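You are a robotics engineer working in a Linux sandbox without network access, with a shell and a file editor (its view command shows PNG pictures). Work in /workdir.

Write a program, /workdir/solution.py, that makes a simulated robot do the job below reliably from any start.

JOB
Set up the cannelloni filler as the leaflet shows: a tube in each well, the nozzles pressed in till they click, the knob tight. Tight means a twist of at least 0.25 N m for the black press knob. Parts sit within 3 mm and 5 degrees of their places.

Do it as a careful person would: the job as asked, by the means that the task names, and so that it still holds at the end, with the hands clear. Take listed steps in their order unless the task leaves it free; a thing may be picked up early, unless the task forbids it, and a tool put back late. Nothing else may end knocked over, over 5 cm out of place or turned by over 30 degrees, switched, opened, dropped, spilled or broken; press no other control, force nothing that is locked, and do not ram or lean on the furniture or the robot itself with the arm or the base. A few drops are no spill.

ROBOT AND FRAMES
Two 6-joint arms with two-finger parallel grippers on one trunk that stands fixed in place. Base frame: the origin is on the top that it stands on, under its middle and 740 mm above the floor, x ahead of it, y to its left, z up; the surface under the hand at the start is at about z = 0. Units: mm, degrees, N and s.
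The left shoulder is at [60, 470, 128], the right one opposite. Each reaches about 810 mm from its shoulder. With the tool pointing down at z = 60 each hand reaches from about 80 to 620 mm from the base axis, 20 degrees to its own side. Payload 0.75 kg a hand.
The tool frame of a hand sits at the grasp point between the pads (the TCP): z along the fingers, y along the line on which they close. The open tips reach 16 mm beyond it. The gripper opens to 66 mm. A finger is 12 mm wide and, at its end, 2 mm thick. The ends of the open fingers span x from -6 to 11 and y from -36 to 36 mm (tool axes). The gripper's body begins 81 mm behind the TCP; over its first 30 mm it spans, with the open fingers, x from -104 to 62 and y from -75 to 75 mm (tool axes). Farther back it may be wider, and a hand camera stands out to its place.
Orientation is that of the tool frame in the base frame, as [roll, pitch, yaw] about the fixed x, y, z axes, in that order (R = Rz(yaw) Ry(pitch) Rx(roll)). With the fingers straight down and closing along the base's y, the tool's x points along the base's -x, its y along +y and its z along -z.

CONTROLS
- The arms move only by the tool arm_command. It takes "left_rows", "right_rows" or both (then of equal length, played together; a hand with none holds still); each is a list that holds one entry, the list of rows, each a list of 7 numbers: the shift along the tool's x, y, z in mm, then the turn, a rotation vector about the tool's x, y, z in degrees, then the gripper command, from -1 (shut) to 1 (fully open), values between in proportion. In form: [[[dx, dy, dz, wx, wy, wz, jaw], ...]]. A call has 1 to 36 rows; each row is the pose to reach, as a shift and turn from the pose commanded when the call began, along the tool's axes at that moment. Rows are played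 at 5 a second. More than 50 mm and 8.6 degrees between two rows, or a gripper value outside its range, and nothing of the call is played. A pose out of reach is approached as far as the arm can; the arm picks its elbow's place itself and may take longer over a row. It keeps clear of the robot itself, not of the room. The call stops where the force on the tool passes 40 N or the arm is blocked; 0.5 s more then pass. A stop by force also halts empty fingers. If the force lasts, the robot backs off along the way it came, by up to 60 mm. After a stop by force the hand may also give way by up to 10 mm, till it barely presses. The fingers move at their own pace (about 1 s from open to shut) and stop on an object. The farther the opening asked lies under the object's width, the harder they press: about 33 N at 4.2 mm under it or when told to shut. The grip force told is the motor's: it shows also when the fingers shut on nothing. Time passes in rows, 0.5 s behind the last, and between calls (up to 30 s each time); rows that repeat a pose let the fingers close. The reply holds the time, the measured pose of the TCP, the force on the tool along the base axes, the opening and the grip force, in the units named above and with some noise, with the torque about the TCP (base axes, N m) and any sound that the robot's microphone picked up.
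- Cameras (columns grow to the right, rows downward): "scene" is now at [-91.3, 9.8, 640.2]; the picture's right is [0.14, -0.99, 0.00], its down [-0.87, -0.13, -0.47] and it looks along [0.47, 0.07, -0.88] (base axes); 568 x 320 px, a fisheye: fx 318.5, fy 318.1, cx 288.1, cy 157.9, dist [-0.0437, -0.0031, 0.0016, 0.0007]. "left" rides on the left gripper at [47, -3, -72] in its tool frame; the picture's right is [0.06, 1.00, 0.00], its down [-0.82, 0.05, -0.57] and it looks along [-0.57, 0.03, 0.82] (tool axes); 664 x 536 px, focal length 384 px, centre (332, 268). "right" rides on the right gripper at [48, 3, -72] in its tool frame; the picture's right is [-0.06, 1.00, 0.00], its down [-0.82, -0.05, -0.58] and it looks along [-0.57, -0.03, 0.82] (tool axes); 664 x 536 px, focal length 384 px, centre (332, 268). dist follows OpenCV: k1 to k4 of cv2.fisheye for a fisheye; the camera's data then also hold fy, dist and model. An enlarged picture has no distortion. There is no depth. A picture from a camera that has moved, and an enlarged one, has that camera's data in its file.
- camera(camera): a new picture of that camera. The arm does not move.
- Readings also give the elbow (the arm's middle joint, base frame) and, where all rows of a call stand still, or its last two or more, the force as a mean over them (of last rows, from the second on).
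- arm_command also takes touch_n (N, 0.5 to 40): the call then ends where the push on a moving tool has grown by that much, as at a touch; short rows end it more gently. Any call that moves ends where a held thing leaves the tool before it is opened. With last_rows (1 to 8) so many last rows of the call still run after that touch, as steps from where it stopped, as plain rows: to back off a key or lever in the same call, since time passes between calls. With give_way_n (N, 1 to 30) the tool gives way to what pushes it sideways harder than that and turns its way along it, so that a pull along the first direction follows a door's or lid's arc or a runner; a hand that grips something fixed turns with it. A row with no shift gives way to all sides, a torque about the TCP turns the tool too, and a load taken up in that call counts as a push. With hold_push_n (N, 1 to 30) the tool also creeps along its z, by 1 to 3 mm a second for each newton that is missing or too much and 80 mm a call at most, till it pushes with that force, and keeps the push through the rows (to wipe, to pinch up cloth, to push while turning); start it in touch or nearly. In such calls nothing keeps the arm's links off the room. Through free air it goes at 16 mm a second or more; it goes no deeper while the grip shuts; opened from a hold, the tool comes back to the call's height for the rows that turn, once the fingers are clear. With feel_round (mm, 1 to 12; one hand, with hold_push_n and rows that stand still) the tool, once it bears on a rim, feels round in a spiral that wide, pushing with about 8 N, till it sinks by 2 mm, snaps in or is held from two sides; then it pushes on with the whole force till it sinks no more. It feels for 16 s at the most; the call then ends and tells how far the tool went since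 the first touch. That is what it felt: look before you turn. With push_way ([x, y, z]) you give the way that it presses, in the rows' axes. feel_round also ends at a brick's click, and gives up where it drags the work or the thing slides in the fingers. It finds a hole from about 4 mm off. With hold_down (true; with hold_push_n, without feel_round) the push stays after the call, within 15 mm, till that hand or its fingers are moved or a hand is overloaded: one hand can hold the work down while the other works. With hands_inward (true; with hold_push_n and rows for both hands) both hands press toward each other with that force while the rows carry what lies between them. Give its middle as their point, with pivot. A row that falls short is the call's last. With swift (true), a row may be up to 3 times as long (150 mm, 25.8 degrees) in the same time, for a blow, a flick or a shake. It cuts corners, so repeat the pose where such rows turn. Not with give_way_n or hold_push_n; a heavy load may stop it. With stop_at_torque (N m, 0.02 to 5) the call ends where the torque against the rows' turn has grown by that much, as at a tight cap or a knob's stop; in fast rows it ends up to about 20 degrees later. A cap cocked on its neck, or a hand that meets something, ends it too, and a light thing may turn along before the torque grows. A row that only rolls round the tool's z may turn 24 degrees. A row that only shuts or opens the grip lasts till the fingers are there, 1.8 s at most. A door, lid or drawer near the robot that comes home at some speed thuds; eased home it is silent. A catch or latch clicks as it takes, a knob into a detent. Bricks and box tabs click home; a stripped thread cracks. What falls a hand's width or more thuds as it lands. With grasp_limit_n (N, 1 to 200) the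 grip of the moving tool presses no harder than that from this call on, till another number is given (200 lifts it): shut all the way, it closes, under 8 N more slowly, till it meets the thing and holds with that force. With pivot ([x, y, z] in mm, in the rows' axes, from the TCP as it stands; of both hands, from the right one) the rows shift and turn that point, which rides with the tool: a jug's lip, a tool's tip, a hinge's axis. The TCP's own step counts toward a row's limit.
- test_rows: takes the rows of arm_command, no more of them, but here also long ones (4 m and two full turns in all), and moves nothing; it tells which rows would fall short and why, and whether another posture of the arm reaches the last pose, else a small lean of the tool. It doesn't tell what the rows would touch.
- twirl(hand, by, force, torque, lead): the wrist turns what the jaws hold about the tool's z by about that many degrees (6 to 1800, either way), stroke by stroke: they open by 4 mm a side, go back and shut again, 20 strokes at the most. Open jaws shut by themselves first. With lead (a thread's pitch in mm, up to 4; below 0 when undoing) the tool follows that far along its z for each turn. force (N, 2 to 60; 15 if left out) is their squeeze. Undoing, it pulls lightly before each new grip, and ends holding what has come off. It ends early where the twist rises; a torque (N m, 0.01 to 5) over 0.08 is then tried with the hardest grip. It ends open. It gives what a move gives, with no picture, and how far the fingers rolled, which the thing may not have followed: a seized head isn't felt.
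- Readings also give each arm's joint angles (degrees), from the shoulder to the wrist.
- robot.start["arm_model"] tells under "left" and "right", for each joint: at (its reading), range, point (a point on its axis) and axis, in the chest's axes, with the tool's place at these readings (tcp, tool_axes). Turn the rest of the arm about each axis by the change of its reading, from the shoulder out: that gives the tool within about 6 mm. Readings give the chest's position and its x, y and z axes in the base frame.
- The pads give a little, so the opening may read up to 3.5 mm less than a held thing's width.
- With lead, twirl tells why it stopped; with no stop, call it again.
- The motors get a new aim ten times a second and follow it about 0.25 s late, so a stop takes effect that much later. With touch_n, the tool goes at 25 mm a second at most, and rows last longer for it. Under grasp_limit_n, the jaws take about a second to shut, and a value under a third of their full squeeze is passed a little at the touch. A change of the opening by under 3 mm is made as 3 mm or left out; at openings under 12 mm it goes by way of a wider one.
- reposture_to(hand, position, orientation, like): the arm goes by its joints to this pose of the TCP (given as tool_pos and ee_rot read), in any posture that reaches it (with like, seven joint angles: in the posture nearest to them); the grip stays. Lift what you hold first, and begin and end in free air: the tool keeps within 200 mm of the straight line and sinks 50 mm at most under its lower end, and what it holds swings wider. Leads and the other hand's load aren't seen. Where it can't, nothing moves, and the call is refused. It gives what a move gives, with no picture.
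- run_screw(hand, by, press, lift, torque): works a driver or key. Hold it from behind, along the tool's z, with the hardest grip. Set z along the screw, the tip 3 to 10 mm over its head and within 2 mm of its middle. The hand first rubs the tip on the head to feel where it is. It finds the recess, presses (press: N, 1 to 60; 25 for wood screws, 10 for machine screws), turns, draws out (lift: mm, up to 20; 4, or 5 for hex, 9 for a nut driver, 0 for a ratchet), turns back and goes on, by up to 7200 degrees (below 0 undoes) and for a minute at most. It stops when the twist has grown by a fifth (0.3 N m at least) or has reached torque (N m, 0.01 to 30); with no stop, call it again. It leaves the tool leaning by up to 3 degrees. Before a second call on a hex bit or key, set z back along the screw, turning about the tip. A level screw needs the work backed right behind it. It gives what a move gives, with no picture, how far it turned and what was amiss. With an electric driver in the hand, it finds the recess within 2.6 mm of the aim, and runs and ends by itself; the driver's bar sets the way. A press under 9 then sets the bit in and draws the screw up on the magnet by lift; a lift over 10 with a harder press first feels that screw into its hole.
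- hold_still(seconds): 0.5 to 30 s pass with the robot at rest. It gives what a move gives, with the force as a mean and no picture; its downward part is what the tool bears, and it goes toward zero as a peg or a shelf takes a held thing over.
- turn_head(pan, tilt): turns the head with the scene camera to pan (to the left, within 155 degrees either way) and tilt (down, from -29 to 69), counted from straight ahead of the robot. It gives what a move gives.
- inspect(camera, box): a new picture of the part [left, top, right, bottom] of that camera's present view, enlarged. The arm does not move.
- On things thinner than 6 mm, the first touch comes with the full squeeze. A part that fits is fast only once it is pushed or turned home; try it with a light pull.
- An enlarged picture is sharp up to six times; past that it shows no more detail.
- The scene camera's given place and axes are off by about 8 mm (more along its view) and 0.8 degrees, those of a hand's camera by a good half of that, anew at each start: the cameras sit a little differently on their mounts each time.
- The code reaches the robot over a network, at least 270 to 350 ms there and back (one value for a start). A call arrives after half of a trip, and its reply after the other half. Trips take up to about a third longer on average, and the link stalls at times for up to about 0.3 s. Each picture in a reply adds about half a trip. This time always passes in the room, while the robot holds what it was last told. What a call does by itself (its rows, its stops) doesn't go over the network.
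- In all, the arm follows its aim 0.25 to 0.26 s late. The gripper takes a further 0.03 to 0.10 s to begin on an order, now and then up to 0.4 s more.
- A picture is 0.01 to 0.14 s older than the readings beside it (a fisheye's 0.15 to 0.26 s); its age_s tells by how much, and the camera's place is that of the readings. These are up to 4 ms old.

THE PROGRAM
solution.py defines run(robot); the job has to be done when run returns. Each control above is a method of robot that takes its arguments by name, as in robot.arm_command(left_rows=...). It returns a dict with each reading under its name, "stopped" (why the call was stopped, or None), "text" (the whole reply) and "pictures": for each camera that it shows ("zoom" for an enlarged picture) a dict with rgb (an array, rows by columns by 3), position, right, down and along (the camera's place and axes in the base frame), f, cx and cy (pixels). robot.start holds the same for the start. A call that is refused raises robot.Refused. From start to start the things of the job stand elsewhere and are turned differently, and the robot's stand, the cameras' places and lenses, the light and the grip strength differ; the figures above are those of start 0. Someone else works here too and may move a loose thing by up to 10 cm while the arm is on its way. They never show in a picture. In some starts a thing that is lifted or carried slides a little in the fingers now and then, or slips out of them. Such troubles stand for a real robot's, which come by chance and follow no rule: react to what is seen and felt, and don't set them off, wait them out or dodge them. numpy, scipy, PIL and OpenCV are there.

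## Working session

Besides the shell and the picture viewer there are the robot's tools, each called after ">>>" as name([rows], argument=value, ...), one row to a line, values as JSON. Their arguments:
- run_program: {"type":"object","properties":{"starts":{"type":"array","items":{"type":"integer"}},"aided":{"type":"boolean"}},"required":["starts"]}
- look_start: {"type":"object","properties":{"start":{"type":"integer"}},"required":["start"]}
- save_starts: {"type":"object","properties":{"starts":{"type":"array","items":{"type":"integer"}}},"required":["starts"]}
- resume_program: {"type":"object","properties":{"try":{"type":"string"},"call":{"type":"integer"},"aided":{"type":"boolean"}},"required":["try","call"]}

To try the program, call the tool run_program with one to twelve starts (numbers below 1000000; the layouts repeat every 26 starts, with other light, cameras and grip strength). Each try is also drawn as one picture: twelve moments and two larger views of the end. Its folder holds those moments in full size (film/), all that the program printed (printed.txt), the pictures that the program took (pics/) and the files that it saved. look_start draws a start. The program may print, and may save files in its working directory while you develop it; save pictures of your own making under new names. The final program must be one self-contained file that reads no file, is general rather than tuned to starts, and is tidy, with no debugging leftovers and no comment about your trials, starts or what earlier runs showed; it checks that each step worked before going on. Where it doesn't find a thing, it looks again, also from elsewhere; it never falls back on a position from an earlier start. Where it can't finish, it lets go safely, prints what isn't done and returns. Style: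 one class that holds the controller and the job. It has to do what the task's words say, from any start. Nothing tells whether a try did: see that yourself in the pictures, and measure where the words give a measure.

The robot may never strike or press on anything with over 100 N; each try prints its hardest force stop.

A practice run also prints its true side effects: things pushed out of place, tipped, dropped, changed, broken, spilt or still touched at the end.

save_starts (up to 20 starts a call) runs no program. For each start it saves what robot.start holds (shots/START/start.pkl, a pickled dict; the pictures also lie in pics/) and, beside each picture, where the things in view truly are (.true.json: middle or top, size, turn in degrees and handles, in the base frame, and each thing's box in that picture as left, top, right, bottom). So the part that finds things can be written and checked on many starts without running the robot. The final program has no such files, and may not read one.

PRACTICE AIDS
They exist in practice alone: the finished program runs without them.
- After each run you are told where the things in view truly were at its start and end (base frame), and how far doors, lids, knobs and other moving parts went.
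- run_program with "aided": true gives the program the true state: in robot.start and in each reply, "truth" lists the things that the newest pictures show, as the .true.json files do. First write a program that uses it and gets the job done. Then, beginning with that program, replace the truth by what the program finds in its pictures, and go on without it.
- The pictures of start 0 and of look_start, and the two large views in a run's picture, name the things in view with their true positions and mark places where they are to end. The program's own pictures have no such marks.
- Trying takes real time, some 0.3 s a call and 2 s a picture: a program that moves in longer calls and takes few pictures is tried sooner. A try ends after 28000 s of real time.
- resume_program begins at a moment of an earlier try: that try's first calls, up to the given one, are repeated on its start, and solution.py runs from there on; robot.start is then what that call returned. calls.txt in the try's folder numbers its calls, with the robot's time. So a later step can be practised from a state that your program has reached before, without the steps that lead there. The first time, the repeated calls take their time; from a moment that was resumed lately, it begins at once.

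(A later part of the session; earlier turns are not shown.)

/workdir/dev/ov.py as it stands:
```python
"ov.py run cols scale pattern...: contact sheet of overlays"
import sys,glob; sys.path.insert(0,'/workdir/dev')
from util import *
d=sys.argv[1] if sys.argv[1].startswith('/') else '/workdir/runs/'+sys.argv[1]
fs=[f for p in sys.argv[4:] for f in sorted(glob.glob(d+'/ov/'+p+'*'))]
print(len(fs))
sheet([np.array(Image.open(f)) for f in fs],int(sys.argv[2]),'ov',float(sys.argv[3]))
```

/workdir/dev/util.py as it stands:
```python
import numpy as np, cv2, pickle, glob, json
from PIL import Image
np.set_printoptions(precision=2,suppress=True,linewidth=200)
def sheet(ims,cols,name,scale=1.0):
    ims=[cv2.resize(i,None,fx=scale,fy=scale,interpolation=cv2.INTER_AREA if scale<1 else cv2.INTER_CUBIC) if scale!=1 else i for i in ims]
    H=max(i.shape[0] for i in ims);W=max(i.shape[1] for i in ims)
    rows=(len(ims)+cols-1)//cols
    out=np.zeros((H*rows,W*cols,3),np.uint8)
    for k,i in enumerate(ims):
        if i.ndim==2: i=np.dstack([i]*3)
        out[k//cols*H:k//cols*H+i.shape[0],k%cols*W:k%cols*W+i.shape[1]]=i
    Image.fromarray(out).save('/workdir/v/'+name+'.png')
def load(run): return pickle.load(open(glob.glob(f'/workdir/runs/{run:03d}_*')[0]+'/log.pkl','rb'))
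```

```bash
cd /workdir && cat src/4_see.py
```

```text
    # ---- Looking.

    def add(self, kind, pose):
        self.things.append(Record(kind=kind, shape=SHAPES[kind], pose=pose, placed=False))
        return self.things[-1]

    def count(self, kind):
        return sum(thing.kind == kind for thing in self.things)

    def without(self, view, *left_out):
        """The view with all known things but these as what may hide something."""
        others = [(thing.shape, thing.pose) for thing in self.things if not any(thing is out for out in left_out)]
        return Record(**{**vars(view), 'blockers': view.blockers + others})

    def hand_view(self, arm):
        picture = self.robot.camera(camera=arm.hand)['pictures'][arm.hand]
        tool = self.tool(arm)
        if arm.held:
            arm.held.pose = tool @ inverse(arm.grip)
        others = [other for other in self.arms if other is not arm]
        return make_view(picture, tool @ arm.mount, [(fingers(self.width(arm)), tool)] + self.robot_parts(others))

    def head_views(self):
        """The whole table in three enlarged pictures of the head camera, with both arms out of the way."""
        for arm in self.arms:
            self.park(arm)
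        if abs(np.array(self.reply['head pan, tilt']) - [0, 62]).max() > 1:
            self.reply = self.robot.turn_head(pan=0, tilt=62)
        views = []
        for left in (30, 154, 278):
            picture = self.robot.inspect(camera='scene', box=[left, 30, left + 260, 290])['pictures']['zoom']
            pose = shift(*picture['position'])
            pose[:3, :3] = np.c_[picture['right'], picture['down'], picture['along']]
            views.append(make_view(picture, self.head_error @ pose, self.robot_parts(self.arms)))
        return views

    def overlaps(self, shape, pose):
        for other, where in [(thing.shape, thing.pose) for thing in self.things] + self.robot_parts([]):
            between = inverse(where) @ pose
            if norm(apply(between, shape.centre) - other.centre) < shape.radius + other.radius:
                inner, outer = (s.centre + 0.75 * (s.skin - s.centre) for s in (shape, other))
                if min(distance(other, apply(between, inner)).min(), distance(shape, apply(inverse(between), outer)).min()) < -0.5:
                    return True
                if norm(apply(between, shape.middle) - other.middle) < 18:
                    return True
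        return False

    def discover(self, views, kinds, area=None, fallen=False):
        """Adds the things of these kinds that the views show and that aren't known yet."""
        for kind in kinds:
            shape = SHAPES[kind]
            rests = shape.rests[1:] if fallen else shape.rests[:1]
            if self.count(kind) == shape.count or not rests:
                continue
            fits = []
            for view in views:
                view = self.without(view)
                view.colours = {shape.colour: unexplained(view, shape)}
                yaws = np.arange(-9, 10, 3) if kind == 'leaflet' else None
                fits += sightings(view, shape, rests, self.table if area is None else area, yaws)
            for fit in sorted(fits, key=lambda fit: -fit.quality):
                middle = apply(fit.pose, shape.middle)
                mirage = len(views) > 1 and any(kind == what and norm(middle - where) < 10 for what, where in self.mirages)
                if fit.quality > convincing(shape) and self.count(kind) < shape.count and not (mirage or self.overlaps(shape, fit.pose)):
                    self.add(kind, fit.pose)

    def measure_table(self, views):
        """Takes the table's extent from its colour."""
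        spots = np.stack(np.meshgrid(np.arange(-60, 1000, 10.0), np.arange(-900, 900, 10.0), [0.0]), -1)[:, :, 0]
        green = np.any([has_colour(view, 'green', spots) for view in views], 0)
        xs, ys = spots[0, green.sum(0) > 15, X], spots[green.sum(1) > 15, 0, Y]
        if len(xs) > 40 and len(ys) > 60:
            self.table = np.array([xs.min(), xs.max(), ys.min(), ys.max()])

    def refit(self, view, thing, spread):
        """Fits a thing that lies on the table, about spread mm from where it is thought to be."""
        view = self.without(view, thing)
        fit = locate(view, thing.shape, thing.pose, shift(*apply(thing.pose, thing.shape.middle)),
                     [spread, spread, 1.0, 0.4, 0.4, 2 * spread], blur=spread / 3, tries=1200)
        fit.quality = quality(view, thing.shape, fit)
        return fit

    def shown(self, view, thing):
        """The share of a thing that the view should show."""
        return in_sight(self.without(view, thing), apply(thing.pose, thing.shape.marks)).mean()

    def survey(self, views=None):
        """Forgets the loose parts that are no longer where they were, and finds all that the head camera shows."""
        views = views or self.head_views()
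        for thing in [thing for kind in STEPS for thing in self.loose(kind)]:
            telling = [view for view in views if self.shown(view, thing) > 0.6]
            fits = (self.refit(view, thing, 3) for view in telling)
            if telling and not any(fit.quality > convincing(thing.shape) and norm(fit.change[:2]) < 10 for fit in fits):
                self.forget(thing)
        kinds = ('disc', 'piston', 'barrel', 'tube', 'sleeve', 'nozzle', 'knob')
        self.discover(views, kinds)
        self.discover(views, kinds, fallen=True)
        return views

    def forget(self, thing):
        self.things = [other for other in self.things if other is not thing]

    def viewpoints(self, arm, point, ranges, gap):
        """Joint angles from which the hand camera has the point in the free upper part of its picture."""
        azimuth, tilt, lean, away = (v.ravel() for v in np.meshgrid(AZIMUTHS[::2], (5, 20, 35), (-20, 0, 20), ranges))
        tools = turn(Z, azimuth) @ turn(Y, 180 + tilt) @ turn(X, lean)
        seen = apply(tools @ arm.mount, [0, 0, 0]) + away[:, None] * ((tools @ arm.mount)[:, :3, :3] @ [0, -0.37, 0.93])
        q = self.solve(arm, shift(*(point - seen).T) @ tools)
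        q = q[joint_margin(q - arm.offset) > 4]
        gaps, heights = self.clearance(arm, q, FULL_OPENING)
        return q[(gaps > gap) & (heights > 115)]

    def search(self, kinds, views=None):
        """Looks for missing parts: with the head camera, then with the hands where that one can't see."""
        views = self.survey(views)
        spots = np.stack(np.meshgrid(np.arange(*self.table[:2], 15), np.arange(*self.table[2:], 15), [10.0]), -1).reshape(-1, 3)
        for shape, pose in [(thing.shape, thing.pose) for thing in self.things] + self.robot_parts([]):
            spots = spots[distance(shape, apply(inverse(pose), spots)) > 8]
        spots = spots[(spots[:, X] > 0) & (np.min([norm(spots - shoulder(hand), axis=1) for hand in SIDE], 0) < 720)]
        doubt = np.where(np.any([in_sight(self.without(view), spots) for view in views], 0), 0.01, 1.0)
        doubt /= 1 + (norm(spots - self.base.pose[:3, 3], axis=1) / 200) ** 2
        for _ in range(14):
            if all(self.count(kind) == SHAPES[kind].count for kind in kinds):
                return
            best = spots[np.argmax([doubt[norm(spots - spot, axis=1) < 70].sum() for spot in spots])]
            options = [(arm, q) for arm in self.arms for q in self.viewpoints(arm, best, (220, 300), 20)]
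            if options:
                arm, q = max(options, key=lambda option: self.prospect(*option, spots, doubt))
                self.travel(arm, q, FULL_OPENING)
                view = self.hand_view(arm)
                self.discover([view], STEPS)
                self.discover([view], STEPS, fallen=True)
                doubt[in_sight(self.without(view), spots)] *= 0.02
            doubt[norm(spots - best, axis=1) < 40] *= 0.1
        self.mirages = []

    def prospect(self, arm, q, spots, doubt):
        """How much doubt about the spots a picture from these joint angles would settle."""
        tool = self.tool(arm, q)
        view = Record(pose=tool @ arm.mount, f=384, centre=np.array([332, 268]), rgb=np.empty((330, 664, 0)), blockers=[])
        likely = np.argsort(-doubt)[:120]
        return doubt[likely][in_sight(self.without(view), spots[likely])].sum()

    def loose(self, kind):
        return [thing for thing in self.things if thing.kind == kind and not thing.placed]

    # ---- Calibration.

    def note(self, arm, view, fit, of_base):
        """Keeps a measured pose of the base or of the fingers for the calibration."""
        floor = np.diag(1 / np.square([0.4, 0.4, 0.5, 0.15, 0.15, 0.15]))
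        values, vectors = np.linalg.eigh(floor - floor @ np.linalg.solve(floor + fit.information, floor))
        self.evidence.append(Record(arm=arm, reading=self.reading(arm), seen=inverse(view.pose) @ fit.pose, of_base=of_base,
                                    weight=(vectors * np.sqrt(values.clip(0))).T))

    def calibrate(self):
        """Fits the base's place and each arm's joint offsets, stand and camera mount to the evidence."""
        groups = [(arm, [e for e in self.evidence if e.arm is arm]) for arm in self.arms]
        groups = [(arm, group) for arm, group in groups if group]
        prior = np.r_[20, 20, 5, np.tile([1, 0.8, 0.8, 3, 3, 3, 1, 1, 1, 3, 2, 4.3, 0.4, 0.4, 0.4], 2)]
        first = self.first_base

        def adopt(x):
            self.base.pose = shift(*x[:2]) @ first @ turn(Z, x[2])
            for arm, values in zip(self.arms, x[3:].reshape(2, 15)):
                arm.offset, arm.stand, arm.mount = values[:6], values[6:9], CAMERA_MOUNT[arm.hand] @ twist(values[9:])

        def misfit(x):
            adopt(x)
            errors = []
            for arm, group in groups:
                base = inverse(self.tool(arm, np.array([e.reading for e in group]) + arm.offset)) @ self.base.pose
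                wanted = inverse(arm.mount) @ np.where([[[e.of_base]] for e in group], base, np.eye(4))
                gaps = untwist(inverse(np.array([e.seen for e in group])) @ wanted)
                errors.append((np.array([e.weight for e in group]) @ gaps[..., None])[..., 0])
            return np.vstack(errors)

        before = [arm.offset.copy() for arm in self.arms]
        x, trust = np.zeros(33), 1.0
        for _ in range(7 if groups else 0):
            errors = misfit(x)
            slopes = np.array([(trust * (misfit(x + 0.01 * unit) - errors)).ravel() / 0.01 for unit in np.eye(33)])
            x -= np.linalg.solve(slopes @ slopes.T + np.diag(prior ** -2), slopes @ (trust * errors).ravel() + x / prior ** 2)
            trust = (1 + (norm(misfit(x), axis=1, keepdims=True) / 6) ** 2) ** -0.5
        adopt(x)
        for arm, offset in zip(self.arms, before):
            arm.goal = arm.goal + arm.offset - offset

    def calibrate_arm(self, arm):
        """Looks at the base from several postures; the first pictures also show where the fingers are."""
        options = self.viewpoints(arm, apply(self.base.pose, [0, 0, 20]), (230, 300), 28)
        spread = options * [1, 1, 0.7, 1, 1.3, 0.5]
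        chosen = [np.argmin(norm(spread - spread.mean(0), axis=1))]
        while len(chosen) < 10:
            chosen.append(np.argmax(norm(spread[:, None] - spread[chosen], axis=2).min(1)))
        chosen[1:6] = sorted(chosen[1:6], key=lambda i: options[i, 5])
        good, finger_views = 0, 0
        for q in options[chosen]:
            self.travel(arm, q, FULL_OPENING)
            view = self.hand_view(arm)
            fit = locate(self.without(view, self.base), self.base.shape, self.base.pose, view.pose,
                         np.array([9, 9, 9, 3, 3, 5]) * (1 if good < 3 else 0.5), blur=4.0, tries=6000)
            if fit.share > 0.78 and fit.count > 150:
                self.note(arm, view, fit, True)
                good += 1
            if finger_views < 3:
                view.blockers = []
                fit = locate(view, fingers(self.width(arm)), self.tool(arm), view.pose, [3, 2, 4, 0.4, 0.4, 0.4], blur=0.8)
                if fit.share > 0.75:
                    self.note(arm, view, fit, False)
                    finger_views += 1
            self.calibrate()
            if good == 6:
                return
        if good < 4:
            raise RuntimeError('the %s camera does not make out the base' % arm.hand)

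    def prepare(self):
        """Gets the arms out of the way, finds everything on the table and calibrates arms and cameras."""
        for arm in self.arms:
            self.follow(arm, [arm.goal - [0, 18, 0, 0, 0, 0], PARKED], 42.0)
            self.restate_order(arm)
        for _ in range(3):
            views = self.head_views()
            self.measure_table(views)
            self.discover(views, ('base', 'leaflet', 'block'))
            if self.count('base'):
                break
        else:
            raise RuntimeError("the filler's base is not in sight")
        self.base = self.the('base')
        self.first_base = shift(*self.base.pose[:2, 3]) @ turn(Z, untwist(self.base.pose)[5])
        self.survey(views)
        for arm in self.arms:
            self.calibrate_arm(arm)
        fits = [locate(view, self.base.shape, self.base.pose, view.pose, [8, 8, 12, 0.8, 0.8, 0.8], blur=3.0) for view in views]
        self.head_error = self.base.pose @ inverse(max(fits, key=lambda fit: fit.merit).pose)
        for view in views:
            view.pose = self.head_error @ view.pose
        self.things = [self.base]
        self.measure_table(views)
        self.discover(views, ('leaflet', 'block'))
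        self.search(STEPS, views)
        self.ready = True
```

```bash
cd /workdir && cat src/2_vision.py; cat dev/tail.py
```

```text
# ---- Vision: fitting the shapes' edges to the edges in a picture.

def make_view(picture, pose, blockers=()):
    """A picture with the camera's pose, and the (shape, pose) pairs that may hide things in it."""
    rgb = np.ascontiguousarray(picture['rgb'][..., :3])
    hue, saturation, value = cv2.split(cv2.cvtColor(cv2.GaussianBlur(rgb, (0, 0), 0.8), cv2.COLOR_RGB2HSV))
    green = (hue > 36) & (hue < 85) & (saturation > 45)
    red = ((hue < 9) | (hue > 168)) & (saturation > 120) & (value > 45)
    blue = (hue > 100) & (hue < 125) & (saturation > 130) & (value > 45)
    level = np.median(value[green]) if green.any() else 128
    colours = {'green': green, 'red': red, 'blue': blue, 'black': (value < 0.45 * level) & ~red & ~(green & (value > 35)),
               'pale': ((value > 0.55 * level) | (hue < 32) & (saturation > 70) & (value > 25)) & ~green & ~red & ~blue}
    return Record(rgb=rgb, image=cv2.GaussianBlur(rgb.astype(np.float32), (0, 0), 0.8), colours=colours, fields={},
                  f=picture['f'], centre=np.array([picture['cx'], picture['cy']]) - 0.5, pose=pose, blockers=list(blockers))


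def project(view, points):
    """The pixels of points, and whether each lies in the picture."""
    local = (points - view.pose[:3, 3]) @ view.pose[:3, :3]
    pixels = local[..., :2] / np.maximum(local[..., 2:], 1) * view.f + view.centre
    return pixels, ((pixels > 3) & (pixels < np.array(view.rgb.shape[1::-1]) - 4)).all(-1) & (local[..., 2] > 10)


def in_sight(view, points):
    seen = project(view, points)[1]
    for shape, pose in view.blockers:
        if seen.any() and not getattr(shape, 'clear', False):
            back = inverse(pose)
            seen[seen] = ~hides(shape, apply(back, points[seen]), apply(back, view.pose[:3, 3]), 0.8)
    return seen


def has_colour(view, colour, points, spread=1):
    mask = cv2.dilate(view.colours[colour].view(np.uint8), np.ones((spread, spread), np.uint8))
    pixels, inside = project(view, points)
    column, row = np.moveaxis(np.where(inside[..., None], pixels, 0).round().astype(int), -1, 0)
    return (mask[row, column] > 0) & inside


def outline(view, shape, pose):
    """Points with tangents, in the shape's frame, along those of its edges that the view shows."""
    eye = apply(inverse(pose), view.pose[:3, 3])
    edges = [shape.edges]
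    for x, y, z0, r0, z1, r1 in shape.cones:
        cosine = (r0 + (r1 - r0) / (z1 - z0) * (eye[Z] - z0)) / max(np.hypot(eye[X] - x, eye[Y] - y), 1e-6)
        for side in (-1, 1) if abs(cosine) < 0.95 else ():
            a = np.arctan2(eye[Y] - y, eye[X] - x) + side * np.arccos(cosine)
            ends = [(x + r * np.cos(a), y + r * np.sin(a), z) for z, r in ((z0, r0), (z1, r1))]
            edges.append(line(*ends, int(np.clip((z1 - z0) / 2.5, 3, 24))))
    edges = np.vstack(edges)
    if shape.solids.size and not getattr(shape, 'clear', False) or len(shape.hulls) == 1:
        edges = edges[~hides(shape, edges[:, :3], eye, -0.3)]
    return edges[in_sight(view, apply(pose, edges[:, :3]))]


def edge_field(view, coarseness):
    """The direction of the edges, as a double angle, in a picture made so many times smaller."""
    if coarseness not in view.fields:
        small = cv2.resize(view.image, None, fx=1 / coarseness, fy=1 / coarseness, interpolation=cv2.INTER_AREA)
        gx, gy = (cv2.Sobel(small, cv2.CV_32F, *axis) / 8 for axis in ((1, 0), (0, 1)))
        field = np.dstack([(gx * gx - gy * gy).sum(2), 2 * (gx * gy).sum(2)]) / ((gx * gx + gy * gy).sum(2) + 40)[..., None]
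        view.fields[coarseness] = np.pad(cv2.GaussianBlur(field, (0, 0), 1.0), ((1, 1), (1, 1), (0, 0)))
    return view.fields[coarseness]


def rate(view, shape, poses, blur):
    """How well the picture's edges run along the shape's, to within blur mm, for many like poses."""
    edges = outline(view, shape, poses[0])
    if len(edges) < 12:
        return np.zeros(len(poses))
    edges = edges[np.linspace(0, len(edges) - 1, min(len(edges), 110)).astype(int)].astype(np.float32)
    poses = (inverse(view.pose) @ poses).astype(np.float32)
    points, tangents = apply(poses, edges[:, :3]), edges[:, 3:] @ poses[:, :3, :3].swapaxes(1, 2)
    coarseness = 2 ** (max(0, round(2 * np.log2(blur * view.f / max(points[0, :, Z].mean(), 30) / 1.5))) / 2)
    field = edge_field(view, coarseness)
    rays = points[..., :2] / np.maximum(points[..., 2:], 1)
    dx, dy = np.moveaxis(tangents[..., :2] - rays * tangents[..., 2:], -1, 0)
    cells = ((rays * view.f + view.centre + 0.5) / coarseness + 1).astype(int)
    found = field[cells[..., 1].clip(0, field.shape[0] - 1), cells[..., 0].clip(0, field.shape[1] - 1)]
    return ((found[..., 0] * (dy * dy - dx * dx) - 2 * found[..., 1] * dx * dy) / (dx * dx + dy * dy + 1e-9)).mean(1)


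def nearest_edges(view, pixels, normals, reach):
    """How far along each normal the likeliest edge lies, and whether there is one."""
    steps = np.arange(-reach - 1, reach + 1.01, 0.5)
    profile = 0
    for aside in (-1.5, 0, 1.5):
        at = pixels[:, None] + steps[:, None] * normals[:, None] + aside * normals[:, None, ::-1] * [-1, 1]
        profile = profile + cv2.remap(view.image, at.astype(np.float32), None, cv2.INTER_LINEAR,
                                      borderMode=cv2.BORDER_REPLICATE) / 3
    slope, steps = norm(profile[:, 2:] - profile[:, :-2], axis=2), steps[1:-1]
    middle = slope[:, 1:-1]
    peaks = (middle >= slope[:, 2:]) & (middle > slope[:, :-2]) & (middle > 3.5)
    merit = peaks * np.minimum(middle, 25) * np.exp(-0.5 * (steps[1:-1] / (0.8 * reach)) ** 2)
    best, each = merit.argmax(1) + 1, np.arange(len(pixels))
    a, b, c = (slope[each, best + k] for k in (-1, 0, 1))
    return steps[best] + 0.25 * (a - c) / np.minimum(a - 2 * b + c, -1e-6), merit.max(1) > 0


def refine(view, shape, guess, frame, sigma, start=np.zeros(6), reaches=(8, 6, 5, 4, 3, 3, 2, 2)):
    """Fits a pose that differs from the guess by about sigma along and about the axes of the frame."""
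    change, weight, rest = np.array(start, float), 1 / np.square(sigma), inverse(frame) @ guess
    fit = Record(pose=guess, share=0.0, count=0, merit=0.0, change=change, information=np.zeros((6, 6)))
    for reach in reaches:
        moved = frame @ twist(change)
        pose = moved @ rest
        edges = outline(view, shape, pose)
        if len(edges) < 12:
            return fit
        points = apply(pose, edges[:, :3])
        pixels = project(view, points)[0]
        normals = (project(view, points + 0.1 * edges[:, 3:] @ pose[:3, :3].T)[0] - pixels)[:, ::-1] * [1, -1]
        normals /= norm(normals, axis=1, keepdims=True) + 1e-9
        offsets, found = nearest_edges(view, pixels, normals, reach)
        trust = found * np.clip(1 - (offsets / reach) ** 2, 0, 1) ** 2
        depth = (points - view.pose[:3, 3]) @ view.pose[:3, Z]
        pull = np.c_[normals * view.f, -(normals * (pixels - view.centre)).sum(1)] @ view.pose[:3, :3].T / depth[:, None]

        def slopes(axes, origin):
            return np.c_[pull @ axes, np.radians(np.cross(points - origin, pull)) @ axes]
        j = slopes(frame[:3, :3], moved[:3, 3])
        change += np.linalg.solve(j.T @ (j * trust[:, None]) + np.diag(weight), j.T @ (trust * offsets) - weight * change)
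    j, hits = slopes(pose[:3, :3], pose[:3, 3]), found & (abs(offsets) < 1.2)
    return Record(pose=frame @ twist(change) @ rest, share=hits.mean(), count=hits.sum(), change=change,
                  merit=hits.sum() - 0.5 * (~hits).sum() - weight @ change ** 2, information=j.T @ (j * trust[:, None]))


def locate(view, shape, guess, frame, sigma, blur=2.0, tries=2500):
    """As refine, after a search through many poses round the guess."""
    noise = np.random.default_rng(0).normal(size=(tries, 6)) * sigma
    noise[0] = 0
    rest = inverse(frame) @ guess
    scores = rate(view, shape, frame @ twist(noise) @ rest, blur)
    starts = []
    for seed in noise[np.argsort(-scores)[:8]]:
        near = seed + 0.2 * noise[:tries // 12]
        scores = rate(view, shape, frame @ twist(near) @ rest, blur / 2)
        starts.append((scores.max(), near[scores.argmax()]))
    starts = [np.zeros(6)] + [start for _, start in sorted(starts, key=lambda pair: -pair[0])[:4]]
    return max((refine(view, shape, guess, frame, sigma, start) for start in starts), key=lambda fit: fit.merit)


def resting(shape, rest, yaw=0.0):
    """The pose of a shape that lies on the table over the origin."""
    return shift(z=rest[1]) @ turn(Z, yaw) @ turn(Y, rest[0]) @ shift(*-shape.middle)


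def sightings(view, shape, rests, area, yaws=None):
    """Fits of the shape where it most likely lies on the table within the area, each with a quality."""
    spacing = 3.0 if shape.radius < 60 else 5.0
    spots = np.stack(np.meshgrid(np.arange(*area[:2], spacing), np.arange(*area[2:], spacing), [0.0]), -1).reshape(-1, 3)
    scored = []
    for rest in rests:
        period = {0: shape.spin, 180: shape.spin, 90: 180}.get(rest[0], 360)
        hub = np.array([0, 0, rest[1]]) if rest[0] else apply(resting(shape, rest), shape.marks[0])
        spread = 2 * int(view.f * (spacing + shape.spin / 8) / norm(view.pose[:3, 3])) + 3
        likely = spots[has_colour(view, shape.colour, spots + hub, spread)] if shape.radius < 60 else spots[project(view, spots)[1]]
        for yaw in np.arange(0, max(period, 1), 120 * spacing / shape.radius) if yaws is None else yaws:
            pose = resting(shape, rest, yaw)
            marks = apply(pose, shape.marks)
            near = likely[has_colour(view, shape.colour, likely[:, None] + marks[::len(marks) // 2], 5).any(1)]
            share = has_colour(view, shape.colour, near[:, None] + marks, 5).mean(1)
            keep = share > max(0.45, 0.7 * share.max(initial=0) if shape.count == 1 else 0)
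            near, share = near[keep], share[keep]
            cells = (near[:, :2] // 90) @ [1, 1000]
            for cell in np.unique(cells):
                order = np.flatnonzero(cells == cell)
                order = order[np.argsort(-share[order], kind='stable')][:300]
                poses = shift(*near[order].T) @ pose
                scores = rate(view, shape, poses, 0.7 * spacing) * share[order]
                scored += [(scores[i], poses[i]) for i in np.argsort(-scores)[:10] if scores[i] > 0.15]
    fits, taken = [], []
    for _, pose in sorted(scored, key=lambda pair: -pair[0]):
        middle = apply(pose, shape.middle)
        if len(fits) < shape.count + 3 and all(norm(middle - other) > 14 for other in taken):
            taken.append(middle)
            fits.append(refine(view, shape, pose, shift(*middle), [4, 4, 0.5, 0.2, 0.2, 10], reaches=(5, 4, 3, 3, 2, 2)))
            fits[-1].quality = quality(view, shape, fits[-1])
    return fits


def quality(view, shape, fit):
    """From 0 to 1: how well the picture's edges and colours bear a fit out."""
    marks = apply(fit.pose, shape.marks)
    marks = marks[in_sight(view, marks)]
    colour = has_colour(view, shape.colour, marks, 3).mean() if len(marks) else 0.5
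    return fit.share * colour * rate(view, shape, fit.pose[None], 0.3)[0].clip(0) ** 0.5 * min(1, fit.count / 25)


def convincing(shape):
    """The quality that a fit needs; nothing else on the table is red."""
    return 0.33 if shape.colour == 'red' else 0.45


def unexplained(view, shape):
    """The pixels of the shape's colour, less those of large known things that could be mistaken for it."""
    mask = view.colours[shape.colour].astype(np.uint8)
    for other, pose in view.blockers:
        if getattr(other, 'colour', None) == shape.colour and min(shape.radius, other.radius) > 60 and not getattr(other, 'clear', False):
            pixels = project(view, apply(pose, other.skin))[0].clip(-3000, 3000)
            cv2.fillConvexPoly(mask, cv2.convexHull(pixels.astype(np.int32)), 0)
    return mask > 0


# ======== DEV ONLY
import os, pickle, time, traceback, re
np.set_printoptions(precision=1, suppress=True, linewidth=200)
DEV = Record(calls=0, n=0, log=None, truth={}, ctx='')
def say(*a):
    DEV.log.write('%3d %s\n' % (DEV.calls, ' '.join(str(x) for x in a))); DEV.log.flush()
DEV.last = ''; _print = print
def print(*a):
    DEV.last = ' '.join(str(x) for x in a); _print('[%d]' % DEV.calls, DEV.last[:150])
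    if DEV.last.startswith('Setback'): say('SETBACK', DEV.last)
class Proxy:
    def __init__(s, robot): s.r = robot; s.start = robot.start; s.Refused = robot.Refused; s.tape = open('tape.pkl', 'wb'); pickle.dump(robot.start, s.tape)
    def __getattr__(s, name):
        def call(**kw):
            r = getattr(s.r, name)(**kw); DEV.calls += 1
            pickle.dump((DEV.calls, name, kw, r), s.tape); s.tape.flush()
            extra = [l for l in r['text'].split('\n') if not re.match(r'(time|left_|right_|chest|head pan|taken$|.*stops so far|.* joints allow|.* times; it has)', l)]
            if extra or r['stopped']: say('  TEXT', name, r['stopped'], ' | '.join(extra)[:600])
            if r.get('truth'): DEV.truth = r['truth']
            return r
        return call
def name_of(shape): return next((k for k in SHAPES if SHAPES[k] is shape), 'fingers')
def overlay(view, shape, fit, guess, tag):
    im = (255 * (view.rgb / 255.) ** .75).astype(np.uint8)
    for pose, c, r in ((guess, (255, 255, 0), 0), (fit.pose, (255, 0, 255), 1)):
        for u in project(view, apply(pose, outline(view, shape, pose)[:, :3]))[0]: cv2.circle(im, tuple(int(x) for x in u.round()), r, c, -1)
    DEV.n += 1; label = '%03d_%d_%s_%s' % (DEV.calls, DEV.n, tag, name_of(shape))
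    cv2.putText(im, '%s %.2f %d' % (label, fit.share, fit.count), (4, im.shape[0] - 8), 0, .6, (255, 255, 0), 2)
    cv2.imwrite('ov/%s.jpg' % label, im[..., ::-1])
    say('  fit', tag, name_of(shape), 'share %.2f n %d' % (fit.share, fit.count), fit.change)
def _wrap_fit(f):
    def g(view, shape, guess, *a, **k):
        fit = f(view, shape, guess, *a, **k); who = traceback.extract_stack()[-2].name
        if who not in ('<genexpr>', 'sightings', 'locate') and not (who == 'refit' and view.rgb.shape[0] == 568): overlay(view, shape, fit, guess, who)
        return fit
    return g
locate, refine = _wrap_fit(locate), _wrap_fit(refine)
class Dev(Filler):
    def send(self, arm, orders, **o):
        before = arm.order
        try: super().send(arm, orders, **o)
        finally:
            h = arm.hand; who = [f.name for f in traceback.extract_stack()[-6:-1] if f.name not in ('follow', 'send', '_')][-2:]
            say('/'.join(who), h[0], len(orders), 'pad', apply(self.tool(arm), PAD), 'err', apply(self.tool(arm), PAD) - apply(self.tool(arm, arm.goal), PAD), 'dq', np.array2string(self.joints(arm) - arm.goal, precision=2),
                'F', np.array(self.reply[h + '_ft_force']), 'w', self.width(arm), self.reply[h + '_finger_force'])
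            pickle.dump(dict(call=DEV.calls, hand=h, who=who, before=before, order=arm.order, read=self.reading(arm), way=arm.way, held=arm.held and arm.held.kind,
                             wrench=self.reply[h + '_ft_force'] + self.reply[h + '_wrist_torque']), DEV.servo); DEV.servo.flush()
    def restate_order(self, arm):
        super().restate_order(arm); say('restate', arm.hand, self.reply[arm.hand + '_joint angles'])
    def calibrate(self):
        super().calibrate()
        if self.evidence: a = self.evidence[-1].arm; say('  calib', self.base.pose[:2, 3], a.offset, a.stand, untwist(inverse(CAMERA_MOUNT[a.hand]) @ a.mount))
    def skew(self, d):
        v = super().skew(d); say('  skew %.1f' % v); return v
    def plan(self, kind):
        t = time.process_time(); p = super().plan(kind)
        say('PLAN', kind, '%.1fs' % (time.process_time() - t), p and (p.arm.hand, p.thing.pose[:3, 3], 'tilt %.0f' % (180 - tilt_of(p.grip)), 'cost %.1f' % p.cost, 'slot' if p.slot is not None else 'RELAY', (p.slot if p.slot is not None else p.spot)[:3, 3]))
        return p
    def survey(self, views=None):
        v = super().survey(views); say('SURVEY', *['%s%s' % (t.kind[:3], apply(t.pose, t.shape.middle).round().astype(int)) for t in self.things if not t.placed]); return v
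    def recover(self):
        say('RECOVER', DEV.last)
        super().recover()
    def roll(self, arm, angle, step, **o):
        super().roll(arm, angle, step, **o); say('   >> roll %.0f' % angle, 'q3 %.1f q6 %.1f' % tuple(self.reading(arm)[[2, 5]]), 'tilt %.1f' % (180 - tilt_of(self.tool(arm))), 'T', self.reply[arm.hand + '_wrist_torque'][2])
    def take(self, kind):
        d = dict(vars(self)); d.pop('robot'); d.pop('reply'); d.pop('prepare', None)
        things = [t.shape for t in self.things]
        for t in self.things: t.shape = None
        pickle.dump(d, open('ck/%d.pkl' % DEV.calls, 'wb'))
        for t, s in zip(self.things, things): t.shape = s
        say('ADVANCE', kind, 'cpu %.0f' % time.process_time(), 'wall %.0f' % (time.time() - DEV.t0))
        super().take(kind)
def run(robot):
    os.makedirs('ov', exist_ok=True); os.makedirs('ck', exist_ok=True); DEV.log = open('log.txt', 'w'); DEV.servo = open('servo.pkl', 'wb'); DEV.t0 = time.time()
    job = Dev(Proxy(robot))
    try:
        if RESUME:
            vars(job).update(pickle.load(open('/workdir/runs/%s/ck/%d.pkl' % RESUME, 'rb'))); DEV.calls = RESUME[1]
            for t in job.things: t.shape = SHAPES[t.kind]
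            job.ready = True
        job.work()
    except Exception:
        say(traceback.format_exc()); print('FAILED at call', DEV.calls, traceback.format_exc().split('\n')[-2])
    print('placed', sum(t.placed for t in job.things), 'cpu %.0f wall %.0f' % (time.process_time(), time.time() - DEV.t0))
SKIP = ()
_remaining = Filler.remaining
Dev.remaining = lambda self, kind: 0 if kind in SKIP else _remaining(self, kind)
```

```bash
cd /workdir && cat dev/lg.sh && bash dev/lg.sh 022_start7 254 275 230 | head -60
```

```text
#!/bin/bash
# lg.sh run from to : compact log
awk -v a=$2 -v b=$3 '$1+0>=a && $1+0<=b' /workdir/runs/$1/log.txt | sed -E 's/ dq \[[^]]*\]//; s/  +/ /g; s/\[ /[/g; s/ \]/]/g; s/array//g' | cut -c1-${4:-170}
254 let_go/set_jaws r 3 pad [288.7 -109.3 124.5] err [-0.4 -1.4 -1.3] F [0.1 -1.2 2.6] w 33.5 0.0
255 let_go/glide r 7 pad [260.3 -129.5 152.] err [1.4 -2.4 -1.1] F [2.1 6.2 -1.5] w 33.5 0.0
256 fit check nozzle share 0.95 n 54 [0.6 2.3 -0.8 -0.6 0.1 -0.]
256 fit measure_anchor disc share 0.97 n 163 [1.3 1.2 -0.4 0.2 0.2 -1.8]
256 ADVANCE nozzle cpu 44 wall 541
256 PLAN nozzle 0.8s ('right', ([89.5, -310.7, 5.5]), 'tilt 90', 'cost 12.3', 'RELAY', ([125.2, -14.8, 5.5]))
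257 travel/cross r 32 pad [67.2 -326.3 58.4] err [-0.6 1.2 0.4] F [-0.1 0.4 2.7] w 38.2 0.0
258 fit refit nozzle share 0.96 n 92 [1.3 3.6 0. -0.1 0.1 -0.]
259 pick/glide r 4 pad [65.5 -325.9 39.4] err [-0.2 0.5 -0.1] F [-0.2 0.2 2.6] w 38.2 0.0
260 TEXT arm_command None right hand out of reach, approached as far as the arm can: row 3 (row 3: the arm would meet the robot's body; short by 3.0 mm and 0.0 degrees)
260 pick/glide r 6 pad [64.6 -327.7 29.] err [3.5 2.3 14.8] F [1.4 0.9 3.8] w 38.2 0.1
260 SETBACK Setback: something is in the way of the fingers.
260 RECOVER Setback: something is in the way of the fingers.
261 back_off/set_jaws r 3 pad [63.9 -326.1 28.4] err [-0.7 1.6 -0.6] F [0.1 3. 3.4] w 46.8 0.1
262 back_off/glide r 7 pad [75. -317.5 85.7] err [3. 2.8 13.4] F [-0.8 0.5 -4.3] w 47.2 0.1
263 park/cross r 13 pad [385. -405.7 303.8] err [2.1 1.4 14.1] F [-5. -0.7 -4.9] w 47.2 0.1
266 SURVEY bas[328 -83 20] lea[547 -87 1] blo[269 -284 18] pis[449 -283 20] bar[347 -478 28] noz[266 57 9] noz[74 -320 10] noz[467 -39 9] kno[579 -407 9]
266 ADVANCE nozzle cpu 46 wall 558
266 PLAN nozzle 0.8s ('right', ([90.8, -307.1, 5.4]), 'tilt 90', 'cost 11.5', 'RELAY', ([125.2, -14.8, 5.5]))
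267 travel/cross r 14 pad [72. -320.1 72.7] err [2.9 3.6 14.7] F [1.3 4.1 0.2] w 38.2 0.1
268 fit refit nozzle share 0.97 n 92 [0.4 -0.3 -0.2 -0.1 0.1 -0.1]
269 pick/glide r 5 pad [66.3 -328.8 41.1] err [0.1 -2.1 1.7] F [0.9 0.5 3.6] w 38.2 0.1
270 TEXT arm_command None right hand out of reach, approached as far as the arm can: row 2 (row 2: the arm would meet the robot's body; short by 5.0 mm and 0.0 degrees)
270 pick/glide r 6 pad [64.8 -329.2 35.5] err [3.4 1.1 21.5] F [-0.2 1.4 2.8] w 38.2 0.1
270 SETBACK Setback: something is in the way of the fingers.
270 RECOVER Setback: something is in the way of the fingers.
271 back_off/set_jaws r 3 pad [64.5 -329.2 35.4] err [-0.3 0. -0.2] F [0. 0.7 1.8] w 47.2 0.1
272 back_off/glide r 7 pad [79.6 -316.4 113.7] err [6.9 6.5 34.6] F [-0.1 0.2 -3.8] w 47.2 0.0
273 park/cross r 12 pad [387. -404.6 327.8] err [4. 2.5 38.1] F [-4.8 -1. -5.] w 47.2 0.1
```

```bash
cd /workdir && bash dev/lg.sh 022_start3 377 425 200 | head -110; python dev/ov.py 022_start3 3 0.85 400 402 411
```

```text
377 fit check nozzle share 0.96 n 55 [0.8 0.8 0.2 0.7 0.1 -0.]
377 fit measure_anchor disc share 0.91 n 117 [-1. 0. 0.2 -0.1 -0. 0.5]
377 ADVANCE nozzle cpu 54 wall 767
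377 PLAN nozzle 0.3s ('left', ([491.1, 25.1, 5.4]), 'tilt 77', 'cost 14.7', 'RELAY', ([125.2, -14.8, 5.5]))
378 travel/cross l 12 pad [458.2 5.8 58.4] err [-0.1 0.8 -0.1] F [-8.8 10.7 -1.7] w 38.4 0.0
379 fit refit nozzle share 0.94 n 93 [0.5 -0.6 2.4 0.1 -0.1 -0.1]
380 pick/glide l 4 pad [463.6 -0. 46.8] err [2.6 -2.2 4.7] F [1.5 -1.7 2.7] w 38.4 0.0
381 pick/glide l 6 pad [461.4 0.8 12.3] err [-2.7 1.8 -4.2] F [1.5 -2.2 2.4] w 38.4 0.0
382 settle/nudge l 4 pad [465.2 -1.3 16.2] err [1.1 -0.3 -0.3] F [-2.3 3.6 0.2] w 38.4 0.0
383 settle/nudge l 3 pad [464.3 -1. 16.7] err [0.2 0. 0.6] F [9.5 -12.6 -0.9] w 38.4 0.1
384 pick/set_jaws l 3 pad [463.4 -1.1 14.9] err [-0.9 -0.1 -1.8] F [10.6 -12.3 0.2] w 22.4 32.7
385 lift/glide l 6 pad [461.9 -1.7 40.9] err [-2.4 -0.7 -0.8] F [-2. 2.7 0.2] w 22.4 33.3
386 fit measure_grip nozzle share 0.94 n 77 [-0. -0.2 0.3 0.1 -0.4 0.3]
388 travel/cross l 38 pad [153.4 10.4 38.4] err [1.2 -1.6 0.4] F [0.4 -1.9 3.2] w 22.4 33.4
389 fit measure_grip nozzle share 0.96 n 80 [-0.3 0. 0.6 -0. 0.1 -0.]
390 lay/glide l 5 pad [151.8 13.3 21.2] err [-0.7 1.1 0.7] F [0.7 -1.1 2.3] w 22.4 33.3
391 lay/nudge l 5 pad [152.1 12. 12.2] err [-0.4 -0.1 -0.5] F [-1. 4.9 0.4] w 22.4 33.5
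392 let_go/set_jaws l 3 pad [152. 12.1 12.] err [-0.5 0. -0.7] F [-0.6 7.2 -0.2] w 33.4 0.1
393 let_go/glide l 7 pad [151.7 13.3 55.8] err [-0.8 1.4 -1.8] F [0. -1.1 -4.5] w 33.4 0.1
393 ADVANCE nozzle cpu 55 wall 794
393 PLAN nozzle 0.1s ('left', ([124.8, -14.9, 5.5]), 'tilt 33', 'cost 9.8', 'slot', ([25. , 43.3, -20.]))
394 travel/cross l 12 pad [175.9 34.6 47.8] err [2.5 0.9 1.3] F [0.6 -0.5 2.2] w 38.4 0.2
395 fit refit nozzle share 0.90 n 62 [0.2 -1.7 -0.5 -0.1 0.1 -0.1]
396 pick/glide l 4 pad [162.5 21.8 31.1] err [-1.9 -0.9 -1.1] F [-2.1 4.9 2.1] w 38.4 0.1
397 pick/glide l 5 pad [151.5 9.3 13.5] err [-0.1 -0.6 -0.] F [-1.1 3.3 2.5] w 38.4 0.1
398 pick/set_jaws l 3 pad [151.5 8.3 13.5] err [-0. -0.9 -0.1] F [-2.5 4.9 2.1] w 22.4 33.3
399 lift/glide l 6 pad [149.9 9.6 37.2] err [-1.6 0.3 -1.3] F [-0.8 -0.3 -4.4] w 22.4 33.2
400 fit measure_grip nozzle share 0.51 n 22 [0. -0. 0.2 0. 0. 0.]
400 fit measure_grip nozzle share 0.64 n 32 [0.2 0. -0.3 1.1 -0.7 0.7]
400 fit measure_grip nozzle share 0.79 n 45 [0.7 -0.1 0.4 2.1 11.8 0.8]
401 travel/cross l 21 pad [277.9 -67. 178.6] err [-0. 1.7 9.2] F [2.3 -5.4 2.6] w 22.4 33.2
402 fit measure_grip nozzle share 0.75 n 43 [-0.1 -0.1 0.1 -0.1 0.1 -0.]
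402 fit measure_anchor disc share 0.95 n 99 [-0.4 1.6 -0.8 -0.1 0.1 -0.7]
403 put/glide l 4 pad [277.5 -70.1 151.9] err [1. -1.3 -7.7] F [-0.2 -2.2 4.9] w 22.4 32.5
404 settle/nudge l 4 pad [275.5 -68.3 155.5] err [-0.8 0.3 -4.1] F [3.2 -8.2 -0.1] w 22.4 33.0
405 settle/nudge l 4 pad [277.9 -68.7 161.4] err [1.5 0.1 1.8] F [-0.1 -1.2 -3.5] w 22.4 33.2
406 settle/nudge l 3 pad [276.5 -67.5 159.9] err [0.2 1.2 0.2] F [0.7 -2.1 2.9] w 22.4 33.0
407 settle/nudge l 3 pad [275.4 -69.8 160.7] err [-0.9 -1. 0.8] F [-2.7 9.3 -2.5] w 22.4 33.8
408 settle/nudge l 3 pad [275.7 -68.8 159.7] err [-0.7 -0.2 -1.] F [2.9 -9.8 -1.] w 22.4 32.9
408 skew 3.0
409 lower/nudge l 6 pad [277.9 -70.7 151.9] err [1.4 -1.3 5.2] F [-2.8 8.8 -0.5] w 22.4 32.9
410 put/glide l 5 pad [276.1 -68.1 167.3] err [-0.4 0.7 -1.3] F [0.9 -1.2 -3.9] w 22.4 33.8
411 fit measure_grip nozzle share 0.74 n 42 [0. -0. 0. -0.1 0.1 -0.]
411 fit measure_grip nozzle share 0.78 n 46 [0. 0.1 0. -1. 0.7 -0.4]
411 fit measure_anchor disc share 0.97 n 89 [-0.6 1.2 -1. -0.1 0.1 -0.4]
412 put/glide l 3 pad [277.3 -69.4 162.4] err [0.1 -1. 2.9] F [-0.2 0.4 1.4] w 22.4 33.4
413 settle/nudge l 3 pad [277.6 -67.5 156.9] err [0.6 0.9 -2.5] F [-1.6 6.8 -1.2] w 22.4 33.2
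414 settle/nudge l 3 pad [276.5 -69. 160.7] err [-0.4 -0.5 1.3] F [1.6 -4.4 -2.] w 22.4 32.9
414 skew 2.6
415 lower/nudge l 6 pad [277.9 -69.8 151.4] err [0.8 -0.6 5.] F [-2.6 8.6 2.9] w 22.4 33.0
416 put/glide l 5 pad [276.9 -67.3 166.2] err [-0.3 1.2 -2.2] F [0.1 -1.6 -4.1] w 22.4 33.1
417 fit measure_grip nozzle share 0.79 n 46 [0.1 0. -0.1 -0.1 0. -0.]
417 fit measure_anchor disc share 0.91 n 94 [-0.3 1.5 -0.9 0. 0. 3.8]
418 put/glide l 5 pad [274.7 -73.3 161.4] err [0.2 -1.7 1.9] F [-3. 10.7 -1.8] w 22.4 32.7
419 settle/nudge l 3 pad [275.3 -72.2 159.6] err [0.6 -0.8 0.1] F [2.9 -11.1 1.4] w 22.4 32.9
420 settle/nudge l 3 pad [274.7 -71. 160.7] err [0.3 0.4 1.1] F [4.6 -13.1 1.9] w 22.4 33.4
420 skew 6.4
421 lower/nudge l 6 pad [273.7 -73.4 152.4] err [-0.9 -1.2 5.9] F [-1.2 1.4 4.3] w 22.4 33.1
422 put/glide l 5 pad [273.5 -69.7 166.9] err [-1. 2. -1.6] F [0.8 -0.8 -3.9] w 22.4 33.0
423 fit measure_grip nozzle share 0.76 n 45 [0.2 -0.2 -0.3 -0.1 0. -0.]
423 fit measure_anchor disc share 0.85 n 88 [-0.6 1.7 -1.4 -0. -0. 0.9]
424 put/glide l 3 pad [275.4 -73.8 157.8] err [-0.2 0. -0.9] F [-0.8 5.5 0.1] w 22.4 33.3
424 skew 7.3
425 lower/nudge l 6 pad [277.8 -77.2 152.8] err [1.8 -2.6 7.1] F [-3.2 11.4 0.2] w 22.4 33.3
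8
```

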